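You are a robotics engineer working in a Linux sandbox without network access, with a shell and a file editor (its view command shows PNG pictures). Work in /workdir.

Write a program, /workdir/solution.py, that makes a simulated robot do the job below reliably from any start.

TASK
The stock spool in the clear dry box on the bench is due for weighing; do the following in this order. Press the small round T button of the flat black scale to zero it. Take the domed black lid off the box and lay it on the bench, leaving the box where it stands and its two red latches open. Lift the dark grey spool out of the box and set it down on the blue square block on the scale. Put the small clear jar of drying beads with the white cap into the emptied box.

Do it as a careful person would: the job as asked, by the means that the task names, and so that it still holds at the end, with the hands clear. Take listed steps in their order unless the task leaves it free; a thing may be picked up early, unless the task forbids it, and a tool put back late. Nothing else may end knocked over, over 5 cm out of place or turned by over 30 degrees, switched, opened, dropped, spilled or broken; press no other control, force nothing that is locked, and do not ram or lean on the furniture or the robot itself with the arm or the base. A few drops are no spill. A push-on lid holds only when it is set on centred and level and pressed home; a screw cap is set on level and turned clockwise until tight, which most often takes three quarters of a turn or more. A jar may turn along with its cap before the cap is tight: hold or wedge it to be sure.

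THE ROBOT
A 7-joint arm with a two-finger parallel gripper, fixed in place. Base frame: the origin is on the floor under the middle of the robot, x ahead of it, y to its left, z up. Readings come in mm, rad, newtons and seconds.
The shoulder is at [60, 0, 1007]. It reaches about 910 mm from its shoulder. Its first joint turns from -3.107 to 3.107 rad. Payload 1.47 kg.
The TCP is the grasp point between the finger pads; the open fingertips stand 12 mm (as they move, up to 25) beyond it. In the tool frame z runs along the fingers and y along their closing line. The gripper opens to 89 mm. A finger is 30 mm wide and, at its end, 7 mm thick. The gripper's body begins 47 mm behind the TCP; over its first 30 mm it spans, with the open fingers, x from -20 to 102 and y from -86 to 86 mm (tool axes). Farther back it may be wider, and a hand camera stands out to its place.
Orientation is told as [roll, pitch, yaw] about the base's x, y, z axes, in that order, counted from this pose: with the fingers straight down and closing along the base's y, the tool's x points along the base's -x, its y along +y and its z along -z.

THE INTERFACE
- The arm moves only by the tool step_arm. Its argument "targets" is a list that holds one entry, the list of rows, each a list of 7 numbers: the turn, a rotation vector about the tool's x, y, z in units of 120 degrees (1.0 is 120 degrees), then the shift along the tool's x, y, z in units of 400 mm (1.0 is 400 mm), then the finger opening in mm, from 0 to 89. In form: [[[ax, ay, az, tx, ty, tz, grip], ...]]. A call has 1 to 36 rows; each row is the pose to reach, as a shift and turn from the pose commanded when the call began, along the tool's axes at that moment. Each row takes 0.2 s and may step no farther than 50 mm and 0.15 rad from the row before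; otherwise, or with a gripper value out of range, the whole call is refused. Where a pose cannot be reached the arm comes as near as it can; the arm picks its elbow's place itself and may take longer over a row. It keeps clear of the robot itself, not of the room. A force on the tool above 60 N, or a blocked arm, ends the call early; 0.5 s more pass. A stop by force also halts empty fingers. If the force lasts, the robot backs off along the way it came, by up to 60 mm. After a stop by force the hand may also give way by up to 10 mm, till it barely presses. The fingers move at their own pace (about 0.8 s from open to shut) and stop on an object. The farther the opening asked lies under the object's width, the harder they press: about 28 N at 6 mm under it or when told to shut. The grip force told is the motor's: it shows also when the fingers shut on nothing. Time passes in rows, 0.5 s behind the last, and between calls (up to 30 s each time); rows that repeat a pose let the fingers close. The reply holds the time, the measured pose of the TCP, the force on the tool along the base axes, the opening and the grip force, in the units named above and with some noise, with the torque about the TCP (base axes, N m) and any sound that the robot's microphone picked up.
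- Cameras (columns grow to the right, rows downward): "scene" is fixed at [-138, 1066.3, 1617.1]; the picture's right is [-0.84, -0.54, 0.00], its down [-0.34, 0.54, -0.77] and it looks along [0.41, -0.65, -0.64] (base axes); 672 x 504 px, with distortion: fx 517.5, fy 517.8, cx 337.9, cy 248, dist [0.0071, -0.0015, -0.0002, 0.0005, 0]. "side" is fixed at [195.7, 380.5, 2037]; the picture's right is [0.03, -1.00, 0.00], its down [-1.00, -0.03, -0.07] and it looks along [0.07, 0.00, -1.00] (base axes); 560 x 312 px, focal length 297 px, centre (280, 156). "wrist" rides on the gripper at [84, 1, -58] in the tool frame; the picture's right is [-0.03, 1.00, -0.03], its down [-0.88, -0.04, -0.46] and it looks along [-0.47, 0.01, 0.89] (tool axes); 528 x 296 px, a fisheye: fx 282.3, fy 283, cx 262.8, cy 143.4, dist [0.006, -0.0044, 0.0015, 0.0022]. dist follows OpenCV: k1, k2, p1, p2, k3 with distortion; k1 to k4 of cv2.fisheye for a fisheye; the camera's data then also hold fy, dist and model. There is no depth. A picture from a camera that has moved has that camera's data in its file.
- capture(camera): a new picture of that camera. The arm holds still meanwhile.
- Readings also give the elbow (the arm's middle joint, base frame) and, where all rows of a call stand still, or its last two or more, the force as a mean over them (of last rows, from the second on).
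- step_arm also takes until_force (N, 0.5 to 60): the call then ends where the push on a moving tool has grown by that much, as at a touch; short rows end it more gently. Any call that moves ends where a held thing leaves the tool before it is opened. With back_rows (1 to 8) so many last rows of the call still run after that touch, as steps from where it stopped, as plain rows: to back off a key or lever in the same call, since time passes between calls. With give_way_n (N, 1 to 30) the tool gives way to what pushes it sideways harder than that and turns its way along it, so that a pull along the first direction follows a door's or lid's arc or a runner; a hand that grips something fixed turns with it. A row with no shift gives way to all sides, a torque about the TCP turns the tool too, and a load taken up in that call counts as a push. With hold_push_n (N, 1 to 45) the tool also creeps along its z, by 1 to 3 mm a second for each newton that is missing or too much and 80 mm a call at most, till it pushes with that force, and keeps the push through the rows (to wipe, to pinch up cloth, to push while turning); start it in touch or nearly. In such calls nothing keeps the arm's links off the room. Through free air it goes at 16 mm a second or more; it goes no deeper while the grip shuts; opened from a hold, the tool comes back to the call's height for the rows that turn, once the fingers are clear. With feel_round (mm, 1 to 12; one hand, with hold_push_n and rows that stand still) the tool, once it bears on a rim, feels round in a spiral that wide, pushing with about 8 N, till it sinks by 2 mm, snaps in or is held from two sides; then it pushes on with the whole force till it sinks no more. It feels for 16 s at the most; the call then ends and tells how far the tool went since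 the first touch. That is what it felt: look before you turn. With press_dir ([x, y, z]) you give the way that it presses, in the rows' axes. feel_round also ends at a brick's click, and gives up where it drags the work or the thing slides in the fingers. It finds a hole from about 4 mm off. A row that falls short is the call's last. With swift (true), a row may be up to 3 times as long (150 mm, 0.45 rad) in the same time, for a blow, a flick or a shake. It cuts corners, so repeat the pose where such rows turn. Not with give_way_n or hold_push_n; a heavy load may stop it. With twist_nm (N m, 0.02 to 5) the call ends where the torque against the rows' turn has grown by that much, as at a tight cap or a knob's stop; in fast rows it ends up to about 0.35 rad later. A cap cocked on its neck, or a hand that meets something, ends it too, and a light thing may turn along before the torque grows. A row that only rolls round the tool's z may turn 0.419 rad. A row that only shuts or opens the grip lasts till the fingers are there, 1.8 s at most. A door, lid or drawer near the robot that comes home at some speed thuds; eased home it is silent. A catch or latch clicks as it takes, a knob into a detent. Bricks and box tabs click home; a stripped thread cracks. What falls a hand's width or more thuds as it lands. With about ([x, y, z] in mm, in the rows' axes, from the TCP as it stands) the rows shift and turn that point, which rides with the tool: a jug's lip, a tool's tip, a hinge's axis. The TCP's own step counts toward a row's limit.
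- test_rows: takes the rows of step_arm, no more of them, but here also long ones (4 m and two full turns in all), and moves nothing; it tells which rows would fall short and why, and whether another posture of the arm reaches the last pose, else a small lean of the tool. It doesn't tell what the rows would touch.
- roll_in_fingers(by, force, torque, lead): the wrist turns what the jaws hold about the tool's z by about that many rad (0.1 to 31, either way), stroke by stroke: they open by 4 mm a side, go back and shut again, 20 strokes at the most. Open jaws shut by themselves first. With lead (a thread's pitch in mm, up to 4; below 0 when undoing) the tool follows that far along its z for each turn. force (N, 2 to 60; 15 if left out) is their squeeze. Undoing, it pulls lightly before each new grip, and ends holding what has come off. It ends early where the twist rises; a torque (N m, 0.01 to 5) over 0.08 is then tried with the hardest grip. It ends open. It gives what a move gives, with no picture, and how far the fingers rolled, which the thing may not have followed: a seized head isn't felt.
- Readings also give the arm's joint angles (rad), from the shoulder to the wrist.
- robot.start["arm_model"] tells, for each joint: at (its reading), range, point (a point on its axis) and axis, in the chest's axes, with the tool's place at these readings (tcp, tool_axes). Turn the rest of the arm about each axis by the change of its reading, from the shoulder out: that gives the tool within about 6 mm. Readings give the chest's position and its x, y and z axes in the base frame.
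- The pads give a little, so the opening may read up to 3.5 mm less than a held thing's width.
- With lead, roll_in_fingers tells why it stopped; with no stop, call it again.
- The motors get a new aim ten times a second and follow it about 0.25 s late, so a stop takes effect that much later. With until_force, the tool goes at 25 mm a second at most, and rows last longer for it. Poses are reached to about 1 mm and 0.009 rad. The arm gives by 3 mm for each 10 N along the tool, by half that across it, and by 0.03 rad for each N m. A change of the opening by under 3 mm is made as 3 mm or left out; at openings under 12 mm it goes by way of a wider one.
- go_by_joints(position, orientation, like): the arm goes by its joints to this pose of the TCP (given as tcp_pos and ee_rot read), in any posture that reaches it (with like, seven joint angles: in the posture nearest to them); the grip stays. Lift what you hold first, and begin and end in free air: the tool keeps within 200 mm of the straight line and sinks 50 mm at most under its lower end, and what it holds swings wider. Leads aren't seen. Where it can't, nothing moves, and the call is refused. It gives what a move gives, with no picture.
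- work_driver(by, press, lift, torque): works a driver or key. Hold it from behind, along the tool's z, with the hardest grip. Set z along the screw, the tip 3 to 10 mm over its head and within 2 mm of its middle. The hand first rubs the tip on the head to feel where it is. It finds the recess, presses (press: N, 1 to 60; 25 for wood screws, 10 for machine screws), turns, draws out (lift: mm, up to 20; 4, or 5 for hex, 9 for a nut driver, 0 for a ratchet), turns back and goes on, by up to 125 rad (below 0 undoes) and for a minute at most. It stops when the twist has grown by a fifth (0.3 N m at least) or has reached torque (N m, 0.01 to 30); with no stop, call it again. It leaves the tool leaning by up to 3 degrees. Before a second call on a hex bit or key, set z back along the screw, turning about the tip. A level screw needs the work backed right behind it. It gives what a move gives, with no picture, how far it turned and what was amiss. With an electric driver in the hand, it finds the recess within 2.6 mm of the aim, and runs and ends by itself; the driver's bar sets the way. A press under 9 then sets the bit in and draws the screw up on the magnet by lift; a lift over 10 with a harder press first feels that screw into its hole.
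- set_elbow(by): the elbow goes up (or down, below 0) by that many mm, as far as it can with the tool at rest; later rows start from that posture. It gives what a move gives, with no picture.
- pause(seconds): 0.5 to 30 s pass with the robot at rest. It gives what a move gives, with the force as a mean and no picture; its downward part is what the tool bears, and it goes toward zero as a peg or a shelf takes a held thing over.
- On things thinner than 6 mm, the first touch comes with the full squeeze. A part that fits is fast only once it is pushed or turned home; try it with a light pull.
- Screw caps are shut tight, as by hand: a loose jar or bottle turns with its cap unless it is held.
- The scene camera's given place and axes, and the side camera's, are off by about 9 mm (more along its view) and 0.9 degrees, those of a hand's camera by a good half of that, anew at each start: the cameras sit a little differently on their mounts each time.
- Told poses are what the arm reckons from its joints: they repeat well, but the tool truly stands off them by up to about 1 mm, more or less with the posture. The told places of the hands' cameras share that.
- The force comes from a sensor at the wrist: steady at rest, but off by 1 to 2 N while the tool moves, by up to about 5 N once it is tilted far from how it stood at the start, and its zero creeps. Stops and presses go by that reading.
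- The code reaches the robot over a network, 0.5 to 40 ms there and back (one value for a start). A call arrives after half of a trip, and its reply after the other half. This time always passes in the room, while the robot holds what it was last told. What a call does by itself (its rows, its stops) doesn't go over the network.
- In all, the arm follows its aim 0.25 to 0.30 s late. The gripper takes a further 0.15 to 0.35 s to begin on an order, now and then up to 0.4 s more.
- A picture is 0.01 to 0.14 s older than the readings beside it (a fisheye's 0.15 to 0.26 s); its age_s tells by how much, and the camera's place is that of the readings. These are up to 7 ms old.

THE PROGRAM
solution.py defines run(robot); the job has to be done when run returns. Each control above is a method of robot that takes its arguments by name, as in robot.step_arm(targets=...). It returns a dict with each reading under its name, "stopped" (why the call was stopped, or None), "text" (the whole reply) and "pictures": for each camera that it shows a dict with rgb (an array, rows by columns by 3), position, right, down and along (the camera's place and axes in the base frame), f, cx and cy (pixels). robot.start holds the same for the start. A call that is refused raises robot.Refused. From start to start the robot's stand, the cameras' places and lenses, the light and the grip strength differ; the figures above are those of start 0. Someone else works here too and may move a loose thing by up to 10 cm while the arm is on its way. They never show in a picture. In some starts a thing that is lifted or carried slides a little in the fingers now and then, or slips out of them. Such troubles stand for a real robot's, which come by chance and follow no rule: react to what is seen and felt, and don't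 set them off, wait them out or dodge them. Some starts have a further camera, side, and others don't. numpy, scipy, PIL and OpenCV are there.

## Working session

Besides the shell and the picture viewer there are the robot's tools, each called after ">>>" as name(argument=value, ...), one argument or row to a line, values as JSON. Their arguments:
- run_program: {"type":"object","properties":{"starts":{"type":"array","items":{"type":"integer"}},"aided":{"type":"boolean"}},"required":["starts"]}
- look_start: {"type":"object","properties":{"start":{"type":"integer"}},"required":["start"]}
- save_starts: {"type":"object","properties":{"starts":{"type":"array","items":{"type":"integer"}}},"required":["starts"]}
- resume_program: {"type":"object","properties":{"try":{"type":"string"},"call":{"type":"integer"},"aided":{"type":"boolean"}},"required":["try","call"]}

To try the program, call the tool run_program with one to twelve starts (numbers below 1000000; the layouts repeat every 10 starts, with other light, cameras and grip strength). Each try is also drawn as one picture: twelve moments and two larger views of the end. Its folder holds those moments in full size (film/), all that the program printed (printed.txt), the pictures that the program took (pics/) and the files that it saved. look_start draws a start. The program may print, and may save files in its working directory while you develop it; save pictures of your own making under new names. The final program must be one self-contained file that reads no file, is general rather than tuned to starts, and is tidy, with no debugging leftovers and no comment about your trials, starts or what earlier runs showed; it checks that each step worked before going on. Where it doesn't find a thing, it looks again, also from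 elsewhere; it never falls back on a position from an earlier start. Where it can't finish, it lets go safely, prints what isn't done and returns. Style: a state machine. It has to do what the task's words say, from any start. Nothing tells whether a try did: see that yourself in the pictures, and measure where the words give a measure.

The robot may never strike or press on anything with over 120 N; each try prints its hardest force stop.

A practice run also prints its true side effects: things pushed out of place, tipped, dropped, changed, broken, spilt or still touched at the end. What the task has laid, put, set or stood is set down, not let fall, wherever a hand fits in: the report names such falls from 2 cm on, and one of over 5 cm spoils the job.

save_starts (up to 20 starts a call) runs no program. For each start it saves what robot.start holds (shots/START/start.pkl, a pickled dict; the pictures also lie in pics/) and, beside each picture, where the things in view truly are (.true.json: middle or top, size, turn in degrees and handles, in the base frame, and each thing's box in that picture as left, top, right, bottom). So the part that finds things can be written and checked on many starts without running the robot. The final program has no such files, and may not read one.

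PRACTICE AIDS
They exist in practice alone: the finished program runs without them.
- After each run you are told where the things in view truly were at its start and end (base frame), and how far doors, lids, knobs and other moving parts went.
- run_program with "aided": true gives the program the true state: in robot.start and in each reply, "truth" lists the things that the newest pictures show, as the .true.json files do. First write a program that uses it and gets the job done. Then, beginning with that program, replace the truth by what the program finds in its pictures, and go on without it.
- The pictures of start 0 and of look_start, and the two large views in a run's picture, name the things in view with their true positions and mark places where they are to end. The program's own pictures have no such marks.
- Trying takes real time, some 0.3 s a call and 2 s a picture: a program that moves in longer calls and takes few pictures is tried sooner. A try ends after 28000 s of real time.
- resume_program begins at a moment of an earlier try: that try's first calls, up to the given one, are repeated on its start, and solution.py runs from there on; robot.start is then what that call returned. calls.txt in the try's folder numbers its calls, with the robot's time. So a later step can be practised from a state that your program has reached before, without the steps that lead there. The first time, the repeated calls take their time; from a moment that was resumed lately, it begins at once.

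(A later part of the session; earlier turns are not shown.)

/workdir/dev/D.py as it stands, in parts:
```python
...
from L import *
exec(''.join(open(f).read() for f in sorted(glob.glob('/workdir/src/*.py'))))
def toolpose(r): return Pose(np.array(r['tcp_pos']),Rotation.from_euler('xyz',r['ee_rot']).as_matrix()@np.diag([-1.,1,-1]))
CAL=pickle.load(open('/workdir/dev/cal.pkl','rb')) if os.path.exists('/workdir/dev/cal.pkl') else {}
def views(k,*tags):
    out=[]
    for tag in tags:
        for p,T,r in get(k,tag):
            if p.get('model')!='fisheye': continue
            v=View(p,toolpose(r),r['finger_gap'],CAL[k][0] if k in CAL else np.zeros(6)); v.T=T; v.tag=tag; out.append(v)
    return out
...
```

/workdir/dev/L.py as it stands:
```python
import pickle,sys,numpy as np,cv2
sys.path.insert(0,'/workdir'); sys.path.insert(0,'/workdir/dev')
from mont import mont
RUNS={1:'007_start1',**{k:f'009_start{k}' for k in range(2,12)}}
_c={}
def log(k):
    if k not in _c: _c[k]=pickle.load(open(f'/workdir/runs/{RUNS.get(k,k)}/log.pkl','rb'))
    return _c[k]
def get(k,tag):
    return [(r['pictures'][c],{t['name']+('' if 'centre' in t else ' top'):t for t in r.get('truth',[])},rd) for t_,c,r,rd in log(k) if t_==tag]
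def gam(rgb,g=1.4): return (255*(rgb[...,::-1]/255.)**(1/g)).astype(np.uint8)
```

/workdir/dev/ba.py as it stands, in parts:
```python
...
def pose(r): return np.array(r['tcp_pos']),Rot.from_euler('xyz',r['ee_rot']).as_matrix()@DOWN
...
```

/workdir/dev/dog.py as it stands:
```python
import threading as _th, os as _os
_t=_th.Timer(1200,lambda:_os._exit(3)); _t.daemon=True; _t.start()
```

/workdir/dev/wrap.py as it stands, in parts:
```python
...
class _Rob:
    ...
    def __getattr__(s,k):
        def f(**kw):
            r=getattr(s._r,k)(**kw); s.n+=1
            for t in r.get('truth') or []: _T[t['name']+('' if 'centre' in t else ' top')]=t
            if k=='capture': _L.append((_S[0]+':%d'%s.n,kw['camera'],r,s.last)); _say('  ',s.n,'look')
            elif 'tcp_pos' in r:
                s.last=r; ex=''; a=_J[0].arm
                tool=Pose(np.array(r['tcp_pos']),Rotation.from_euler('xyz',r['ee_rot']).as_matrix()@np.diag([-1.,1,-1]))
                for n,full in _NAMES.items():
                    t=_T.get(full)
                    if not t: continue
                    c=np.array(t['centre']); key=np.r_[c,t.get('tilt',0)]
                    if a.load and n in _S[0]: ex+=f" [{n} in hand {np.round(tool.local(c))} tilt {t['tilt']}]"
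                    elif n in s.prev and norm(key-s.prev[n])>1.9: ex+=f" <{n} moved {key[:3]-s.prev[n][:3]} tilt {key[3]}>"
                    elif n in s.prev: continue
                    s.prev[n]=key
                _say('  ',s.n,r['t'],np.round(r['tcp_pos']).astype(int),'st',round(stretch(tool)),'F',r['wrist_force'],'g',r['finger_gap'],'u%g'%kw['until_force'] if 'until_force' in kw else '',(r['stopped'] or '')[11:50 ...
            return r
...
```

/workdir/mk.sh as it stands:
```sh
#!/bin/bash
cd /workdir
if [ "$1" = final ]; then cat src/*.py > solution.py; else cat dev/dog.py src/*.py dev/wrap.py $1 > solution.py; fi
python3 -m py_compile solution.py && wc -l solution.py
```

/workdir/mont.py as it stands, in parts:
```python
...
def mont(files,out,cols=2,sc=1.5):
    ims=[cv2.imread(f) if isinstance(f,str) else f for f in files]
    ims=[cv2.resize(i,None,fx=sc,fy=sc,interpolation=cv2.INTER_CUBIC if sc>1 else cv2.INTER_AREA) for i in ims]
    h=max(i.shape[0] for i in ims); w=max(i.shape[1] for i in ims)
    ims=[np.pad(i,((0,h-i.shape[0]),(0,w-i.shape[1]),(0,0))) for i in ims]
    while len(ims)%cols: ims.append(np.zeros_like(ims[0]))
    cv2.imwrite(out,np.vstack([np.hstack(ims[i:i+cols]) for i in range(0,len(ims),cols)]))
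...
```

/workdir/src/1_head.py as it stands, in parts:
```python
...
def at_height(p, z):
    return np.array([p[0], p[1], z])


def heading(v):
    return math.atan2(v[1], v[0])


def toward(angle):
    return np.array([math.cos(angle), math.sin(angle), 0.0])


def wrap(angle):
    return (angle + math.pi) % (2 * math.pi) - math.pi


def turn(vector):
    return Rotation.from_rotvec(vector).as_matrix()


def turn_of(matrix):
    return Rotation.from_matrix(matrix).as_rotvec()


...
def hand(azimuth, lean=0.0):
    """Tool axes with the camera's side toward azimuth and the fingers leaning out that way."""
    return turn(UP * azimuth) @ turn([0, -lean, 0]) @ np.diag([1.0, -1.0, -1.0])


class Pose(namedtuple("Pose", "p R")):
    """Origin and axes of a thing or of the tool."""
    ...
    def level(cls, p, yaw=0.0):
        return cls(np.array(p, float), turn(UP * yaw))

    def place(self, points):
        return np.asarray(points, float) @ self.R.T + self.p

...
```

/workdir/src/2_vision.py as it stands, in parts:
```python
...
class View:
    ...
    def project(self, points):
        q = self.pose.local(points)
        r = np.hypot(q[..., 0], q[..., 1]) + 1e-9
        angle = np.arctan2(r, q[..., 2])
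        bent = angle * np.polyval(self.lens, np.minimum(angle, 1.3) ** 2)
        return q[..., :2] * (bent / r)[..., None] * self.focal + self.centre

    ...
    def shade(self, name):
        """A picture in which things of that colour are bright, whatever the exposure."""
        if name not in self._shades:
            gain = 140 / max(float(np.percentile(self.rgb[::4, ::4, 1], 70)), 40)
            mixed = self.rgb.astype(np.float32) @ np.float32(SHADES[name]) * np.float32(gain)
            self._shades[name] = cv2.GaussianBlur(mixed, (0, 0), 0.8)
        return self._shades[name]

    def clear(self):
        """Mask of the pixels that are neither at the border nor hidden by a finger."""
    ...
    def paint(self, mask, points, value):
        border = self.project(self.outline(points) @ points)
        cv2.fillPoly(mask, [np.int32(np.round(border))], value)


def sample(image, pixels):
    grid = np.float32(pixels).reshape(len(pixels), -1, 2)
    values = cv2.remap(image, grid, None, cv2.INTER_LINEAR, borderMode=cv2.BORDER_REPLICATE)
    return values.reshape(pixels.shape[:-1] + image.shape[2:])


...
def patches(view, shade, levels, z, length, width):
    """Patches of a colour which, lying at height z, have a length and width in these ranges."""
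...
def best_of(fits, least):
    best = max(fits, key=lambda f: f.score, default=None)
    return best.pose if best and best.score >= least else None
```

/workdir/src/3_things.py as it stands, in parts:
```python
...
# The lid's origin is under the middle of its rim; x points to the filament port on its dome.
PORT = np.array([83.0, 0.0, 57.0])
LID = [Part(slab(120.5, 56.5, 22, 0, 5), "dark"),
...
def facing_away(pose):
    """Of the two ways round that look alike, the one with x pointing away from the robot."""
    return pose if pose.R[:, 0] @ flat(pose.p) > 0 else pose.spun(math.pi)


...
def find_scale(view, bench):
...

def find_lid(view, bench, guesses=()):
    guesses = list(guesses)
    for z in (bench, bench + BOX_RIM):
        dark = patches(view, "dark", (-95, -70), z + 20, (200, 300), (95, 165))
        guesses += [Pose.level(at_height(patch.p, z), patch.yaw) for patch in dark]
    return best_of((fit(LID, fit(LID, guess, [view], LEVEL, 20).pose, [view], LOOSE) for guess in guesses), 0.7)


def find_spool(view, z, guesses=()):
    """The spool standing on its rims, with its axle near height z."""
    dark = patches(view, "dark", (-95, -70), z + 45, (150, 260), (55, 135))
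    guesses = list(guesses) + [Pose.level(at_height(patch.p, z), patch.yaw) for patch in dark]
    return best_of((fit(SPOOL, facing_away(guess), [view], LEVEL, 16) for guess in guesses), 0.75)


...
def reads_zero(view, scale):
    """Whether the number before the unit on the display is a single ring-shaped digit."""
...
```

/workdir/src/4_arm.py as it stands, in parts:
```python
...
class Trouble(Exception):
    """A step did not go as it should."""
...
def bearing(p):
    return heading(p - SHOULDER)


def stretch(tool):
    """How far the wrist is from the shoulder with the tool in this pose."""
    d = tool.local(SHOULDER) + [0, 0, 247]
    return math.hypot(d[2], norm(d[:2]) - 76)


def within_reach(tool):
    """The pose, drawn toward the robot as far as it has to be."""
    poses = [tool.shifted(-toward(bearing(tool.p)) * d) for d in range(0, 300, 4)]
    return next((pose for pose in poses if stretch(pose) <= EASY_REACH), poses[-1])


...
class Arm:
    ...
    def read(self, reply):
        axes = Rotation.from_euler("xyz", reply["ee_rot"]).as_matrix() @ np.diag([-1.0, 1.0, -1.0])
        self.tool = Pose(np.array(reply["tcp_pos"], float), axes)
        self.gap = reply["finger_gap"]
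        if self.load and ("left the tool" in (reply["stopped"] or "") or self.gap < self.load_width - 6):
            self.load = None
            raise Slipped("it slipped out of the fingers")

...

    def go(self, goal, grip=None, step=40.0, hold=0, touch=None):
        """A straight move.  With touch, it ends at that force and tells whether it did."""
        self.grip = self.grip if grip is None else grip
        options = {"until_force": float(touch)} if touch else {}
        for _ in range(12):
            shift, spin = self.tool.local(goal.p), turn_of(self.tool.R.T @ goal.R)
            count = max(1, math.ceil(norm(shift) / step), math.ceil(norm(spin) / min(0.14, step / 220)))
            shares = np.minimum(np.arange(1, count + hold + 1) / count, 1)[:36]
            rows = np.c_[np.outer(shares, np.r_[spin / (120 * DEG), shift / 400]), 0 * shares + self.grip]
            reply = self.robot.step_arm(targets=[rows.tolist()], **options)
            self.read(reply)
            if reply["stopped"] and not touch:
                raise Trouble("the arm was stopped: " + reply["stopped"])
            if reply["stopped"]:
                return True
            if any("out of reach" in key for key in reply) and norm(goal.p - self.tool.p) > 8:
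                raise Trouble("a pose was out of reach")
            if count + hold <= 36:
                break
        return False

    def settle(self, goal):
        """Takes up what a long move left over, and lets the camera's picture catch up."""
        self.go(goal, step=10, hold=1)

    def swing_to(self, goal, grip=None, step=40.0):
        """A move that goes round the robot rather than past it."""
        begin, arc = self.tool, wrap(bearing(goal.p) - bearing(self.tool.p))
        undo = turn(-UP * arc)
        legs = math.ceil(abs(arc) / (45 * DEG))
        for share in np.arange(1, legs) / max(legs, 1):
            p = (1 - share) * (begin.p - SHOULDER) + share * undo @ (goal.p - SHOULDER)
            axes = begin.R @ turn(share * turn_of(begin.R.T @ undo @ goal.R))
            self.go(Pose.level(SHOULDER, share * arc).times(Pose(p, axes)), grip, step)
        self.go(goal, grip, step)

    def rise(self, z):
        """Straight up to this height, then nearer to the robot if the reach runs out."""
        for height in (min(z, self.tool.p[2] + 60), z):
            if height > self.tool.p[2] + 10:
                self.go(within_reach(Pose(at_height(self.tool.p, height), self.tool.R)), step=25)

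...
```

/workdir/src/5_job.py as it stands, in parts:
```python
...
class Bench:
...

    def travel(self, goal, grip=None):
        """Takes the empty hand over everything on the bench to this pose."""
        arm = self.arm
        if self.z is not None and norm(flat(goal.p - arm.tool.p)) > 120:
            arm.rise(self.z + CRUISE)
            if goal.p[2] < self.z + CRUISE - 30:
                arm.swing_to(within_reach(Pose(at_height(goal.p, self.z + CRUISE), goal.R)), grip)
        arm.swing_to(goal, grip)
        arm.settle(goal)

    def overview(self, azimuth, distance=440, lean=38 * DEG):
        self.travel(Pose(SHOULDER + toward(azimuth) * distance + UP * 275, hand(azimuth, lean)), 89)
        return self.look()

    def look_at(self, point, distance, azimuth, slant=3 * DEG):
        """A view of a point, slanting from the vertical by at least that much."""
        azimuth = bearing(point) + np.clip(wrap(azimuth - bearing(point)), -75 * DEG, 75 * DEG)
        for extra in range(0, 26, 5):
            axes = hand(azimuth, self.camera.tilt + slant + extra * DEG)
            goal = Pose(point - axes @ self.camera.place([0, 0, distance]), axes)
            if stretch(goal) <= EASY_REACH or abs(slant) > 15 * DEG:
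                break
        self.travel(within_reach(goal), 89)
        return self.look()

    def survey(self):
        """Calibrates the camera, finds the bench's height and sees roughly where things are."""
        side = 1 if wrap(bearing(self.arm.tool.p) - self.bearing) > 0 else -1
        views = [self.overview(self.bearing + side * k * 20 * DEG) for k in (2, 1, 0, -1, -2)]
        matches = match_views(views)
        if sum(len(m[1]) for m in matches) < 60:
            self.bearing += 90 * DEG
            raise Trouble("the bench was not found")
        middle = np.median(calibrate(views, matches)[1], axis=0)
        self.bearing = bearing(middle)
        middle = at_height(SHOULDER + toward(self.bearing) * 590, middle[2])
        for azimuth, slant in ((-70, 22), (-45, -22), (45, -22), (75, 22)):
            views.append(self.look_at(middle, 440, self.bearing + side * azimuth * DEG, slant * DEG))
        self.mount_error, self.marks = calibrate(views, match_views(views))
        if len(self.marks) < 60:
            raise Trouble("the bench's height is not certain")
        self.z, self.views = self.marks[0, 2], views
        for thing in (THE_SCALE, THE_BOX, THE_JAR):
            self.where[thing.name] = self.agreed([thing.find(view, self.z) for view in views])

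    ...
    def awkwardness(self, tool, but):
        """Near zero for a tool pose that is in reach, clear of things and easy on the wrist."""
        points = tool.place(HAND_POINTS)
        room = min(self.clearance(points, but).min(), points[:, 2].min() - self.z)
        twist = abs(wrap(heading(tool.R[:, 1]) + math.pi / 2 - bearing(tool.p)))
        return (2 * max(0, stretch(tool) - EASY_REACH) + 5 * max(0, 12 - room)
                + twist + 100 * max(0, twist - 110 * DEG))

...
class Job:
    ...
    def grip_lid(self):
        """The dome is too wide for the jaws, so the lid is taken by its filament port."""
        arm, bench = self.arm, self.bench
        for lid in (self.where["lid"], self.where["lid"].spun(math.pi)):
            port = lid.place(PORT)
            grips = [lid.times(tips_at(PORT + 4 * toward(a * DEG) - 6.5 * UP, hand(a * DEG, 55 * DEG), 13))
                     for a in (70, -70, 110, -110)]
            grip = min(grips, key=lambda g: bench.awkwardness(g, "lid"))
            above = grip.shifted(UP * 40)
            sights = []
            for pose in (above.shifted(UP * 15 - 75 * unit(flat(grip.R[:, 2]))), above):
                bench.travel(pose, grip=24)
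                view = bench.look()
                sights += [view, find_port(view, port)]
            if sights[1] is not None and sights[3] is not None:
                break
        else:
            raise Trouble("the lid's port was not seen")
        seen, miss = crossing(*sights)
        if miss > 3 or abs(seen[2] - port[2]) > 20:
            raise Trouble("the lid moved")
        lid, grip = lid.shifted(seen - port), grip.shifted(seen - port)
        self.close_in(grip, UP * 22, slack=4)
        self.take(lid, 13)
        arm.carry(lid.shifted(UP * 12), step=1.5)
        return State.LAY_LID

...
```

```bash
cd /workdir; cat > dev/ed.py <<'E'
import glob
def rep(a,b,n=1):
    hits=[(f,open(f).read()) for f in sorted(glob.glob('/workdir/src/*.py'))]; hits=[(f,s) for f,s in hits if a in s]
    assert sum(s.count(a) for f,s in hits)==n,(sum(s.count(a) for f,s in hits),a)
    for f,s in hits: open(f,'w').write(s.replace(a,b))
def between(a,z,b):
    hits=[(f,open(f).read()) for f in sorted(glob.glob('/workdir/src/*.py'))]; hits=[(f,s) for f,s in hits if a in s]
    assert len(hits)==1 and hits[0][1].count(a)==1,a
    f,s=hits[0]; i=s.index(a); j=s.index(z,i+1) if z else len(s); open(f,'w').write(s[:i]+b+s[j:])
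E
python3 - <<'E'
import sys; sys.path.insert(0,'dev')
from ed import *
between('    def swing_to(','    def rise(','''    def swing_to(self, goal, grip=None, step=40.0):
        """A move that goes round the robot rather than past it, and never winds the wrist up."""
        begin, arc = self.tool, bearing(goal.p) - bearing(self.tool.p)
        yaw = arc + twist(goal) - twist(begin)
        lean = turn_of(begin.R.T @ turn(-UP * yaw) @ goal.R)
        legs = math.ceil(max(abs(arc) / (45 * DEG), abs(yaw) / (120 * DEG), 1))
        for share in np.arange(1, legs) / legs:
            p = (1 - share) * (begin.p - SHOULDER) + share * turn(-UP * arc) @ (goal.p - SHOULDER)
            axes = turn(UP * share * yaw) @ begin.R @ turn(share * lean)
            self.go(Pose(SHOULDER + turn(UP * share * arc) @ p, axes), grip, step, exact=False)
        self.go(goal, grip, step, exact=False)

''')
rep('def go(self, goal, grip=None, step=40.0, hold=0, touch=None):','def go(self, goal, grip=None, step=40.0, hold=0, touch=None, exact=True):')
rep('''            if any("out of reach" in key for key in reply) and norm(goal.p - self.tool.p) > 8:
                raise Trouble("a pose was out of reach")
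            if count + hold <= 36:
''','''            short = any("out of reach" in key for key in reply)
            if short and exact and norm(goal.p - self.tool.p) > 6:
                raise Trouble("a pose was out of reach")
            if short or count + hold <= 36:
''')
rep('''    def settle(self, goal):''','''    def settle(self, goal, exact=True):''')
rep('self.go(goal, step=10, hold=1)','self.go(goal, step=10, hold=1, exact=exact)')
rep('def travel(self, goal, grip=None):','def travel(self, goal, grip, exact=True):')
rep('        arm.settle(goal)\n','        arm.settle(goal, exact)\n')
rep('''        self.travel(Pose(SHOULDER + toward(azimuth) * distance + UP * 275, hand(azimuth, lean)), 89)
''','''        place = SHOULDER + toward(np.clip(azimuth, -98 * DEG, 98 * DEG)) * distance + UP * 275
        self.travel(Pose(place, hand(azimuth, lean)), 89, exact=False)
''')
rep('self.travel(within_reach(goal), 89)','self.travel(within_reach(goal), 89, exact=False)')
rep('''def stretch(tool):''','''def twist(tool):
    """How far the hand is turned from facing away from the shoulder."""
    return wrap(heading(tool.R[:, 1]) + math.pi / 2 - bearing(tool.p))


def stretch(tool):''')
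rep('''        twist = abs(wrap(heading(tool.R[:, 1]) + math.pi / 2 - bearing(tool.p)))
''','')
rep('+ twist + 100 * max(0, twist - 110 * DEG))','+ abs(twist(tool)) + 100 * max(0, abs(twist(tool)) - 110 * DEG))')
rep('self.bearing += 90 * DEG','self.bearing = (self.bearing + 150 * DEG) % math.pi - math.pi / 2')
rep('PORT = np.array([83.0, 0.0, 57.0])','PORT = np.array([84.5, 0.0, 61.5])')
rep('PORT + 4 * toward(a * DEG) - 6.5 * UP','PORT + 6 * toward(a * DEG) - 12 * UP')
between('def find_lid(view','def find_spool(view','''def all_black(view, shape, pose):
    """Whether a shape at this pose covers hardly anything that has a colour."""
    mask = np.zeros_like(view.clear())
    for part in shape:
        view.paint(mask, pose.place(part.points), 1)
    blue = view.shade("blue")[(mask & view.clear()) > 0]
    return len(blue) > 0 and np.mean((blue > 45) | (blue < -35)) < 0.15


def find_lid(view, bench, guesses=()):
    guesses = list(guesses)
    for z in (bench, bench + BOX_RIM):
        dark = patches(view, "dark", (-95, -70), z + 20, (200, 300), (95, 165))
        guesses += [Pose.level(at_height(patch.p, z), patch.yaw) for patch in dark]
    fits = [fit(LID, fit(LID, guess, [view], LEVEL, 20).pose, [view], LOOSE, in_sight=0.9) for guess in guesses]
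    return best_of((f for f in fits if f.pose.p[2] > bench - 15 and all_black(view, LID, f.pose)), 0.7)


''')
rep('''    return best_of((fit(SPOOL, facing_away(guess), [view], LEVEL, 16) for guess in guesses), 0.75)
''','''    fits = [fit(SPOOL, facing_away(guess), [view], LEVEL, 16, in_sight=0.85) for guess in guesses]
    return best_of((f for f in fits if all_black(view, SPOOL, f.pose)), 0.7)
''')
E
sed -i "s/'OUT OF REACH' if any('out of reach' in x for x in r) else ''/' '.join('OUT OF REACH '+str(r[x])+str(r['joint angles']) for x in r if 'out of reach' in x)/" dev/wrap.py; ./mk.sh
cat > dev/t2.py <<'E'
import sys; sys.path.insert(0,'dev')
from D import *
ims=[]
for k in (1,2,7,8):
    b=CAL[k][1][0,2]; scale=find_scale(views(k,'scale')[0],b)
    for view in views(k,'scale','button','zero'):
        down, right = np.mgrid[-10.5:10.6:0.25, -28:28.1:0.25]; sc=fit(SCALE,scale,[view]).pose
        grey = sample(view.shade("grey"), view.project(sc.place(DISPLAY - np.stack([down, right, 0 * down], -1))))
        depth = cv2.morphologyEx(grey, cv2.MORPH_BLACKHAT, np.ones((61, 61)))
        ink = depth > np.maximum(0.55 * cv2.dilate(depth, np.ones((25, 31))), 0.2 * depth.max()); print(k,reads_zero(view,sc),end='; ')
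        ims+=[np.dstack([np.clip(x,0,255).astype(np.uint8)]*3) for x in (grey,ink*200+30)]
mont(ims,'v/m.png',6,1.0)
E
python3 dev/t2.py
```

```text
1187 solution.py
1 False; 1 False; 1 True; 2 False; 2 False; 2 True; 7 False; 7 False; 7 True; 8 False; 8 False; 8 True; 
```

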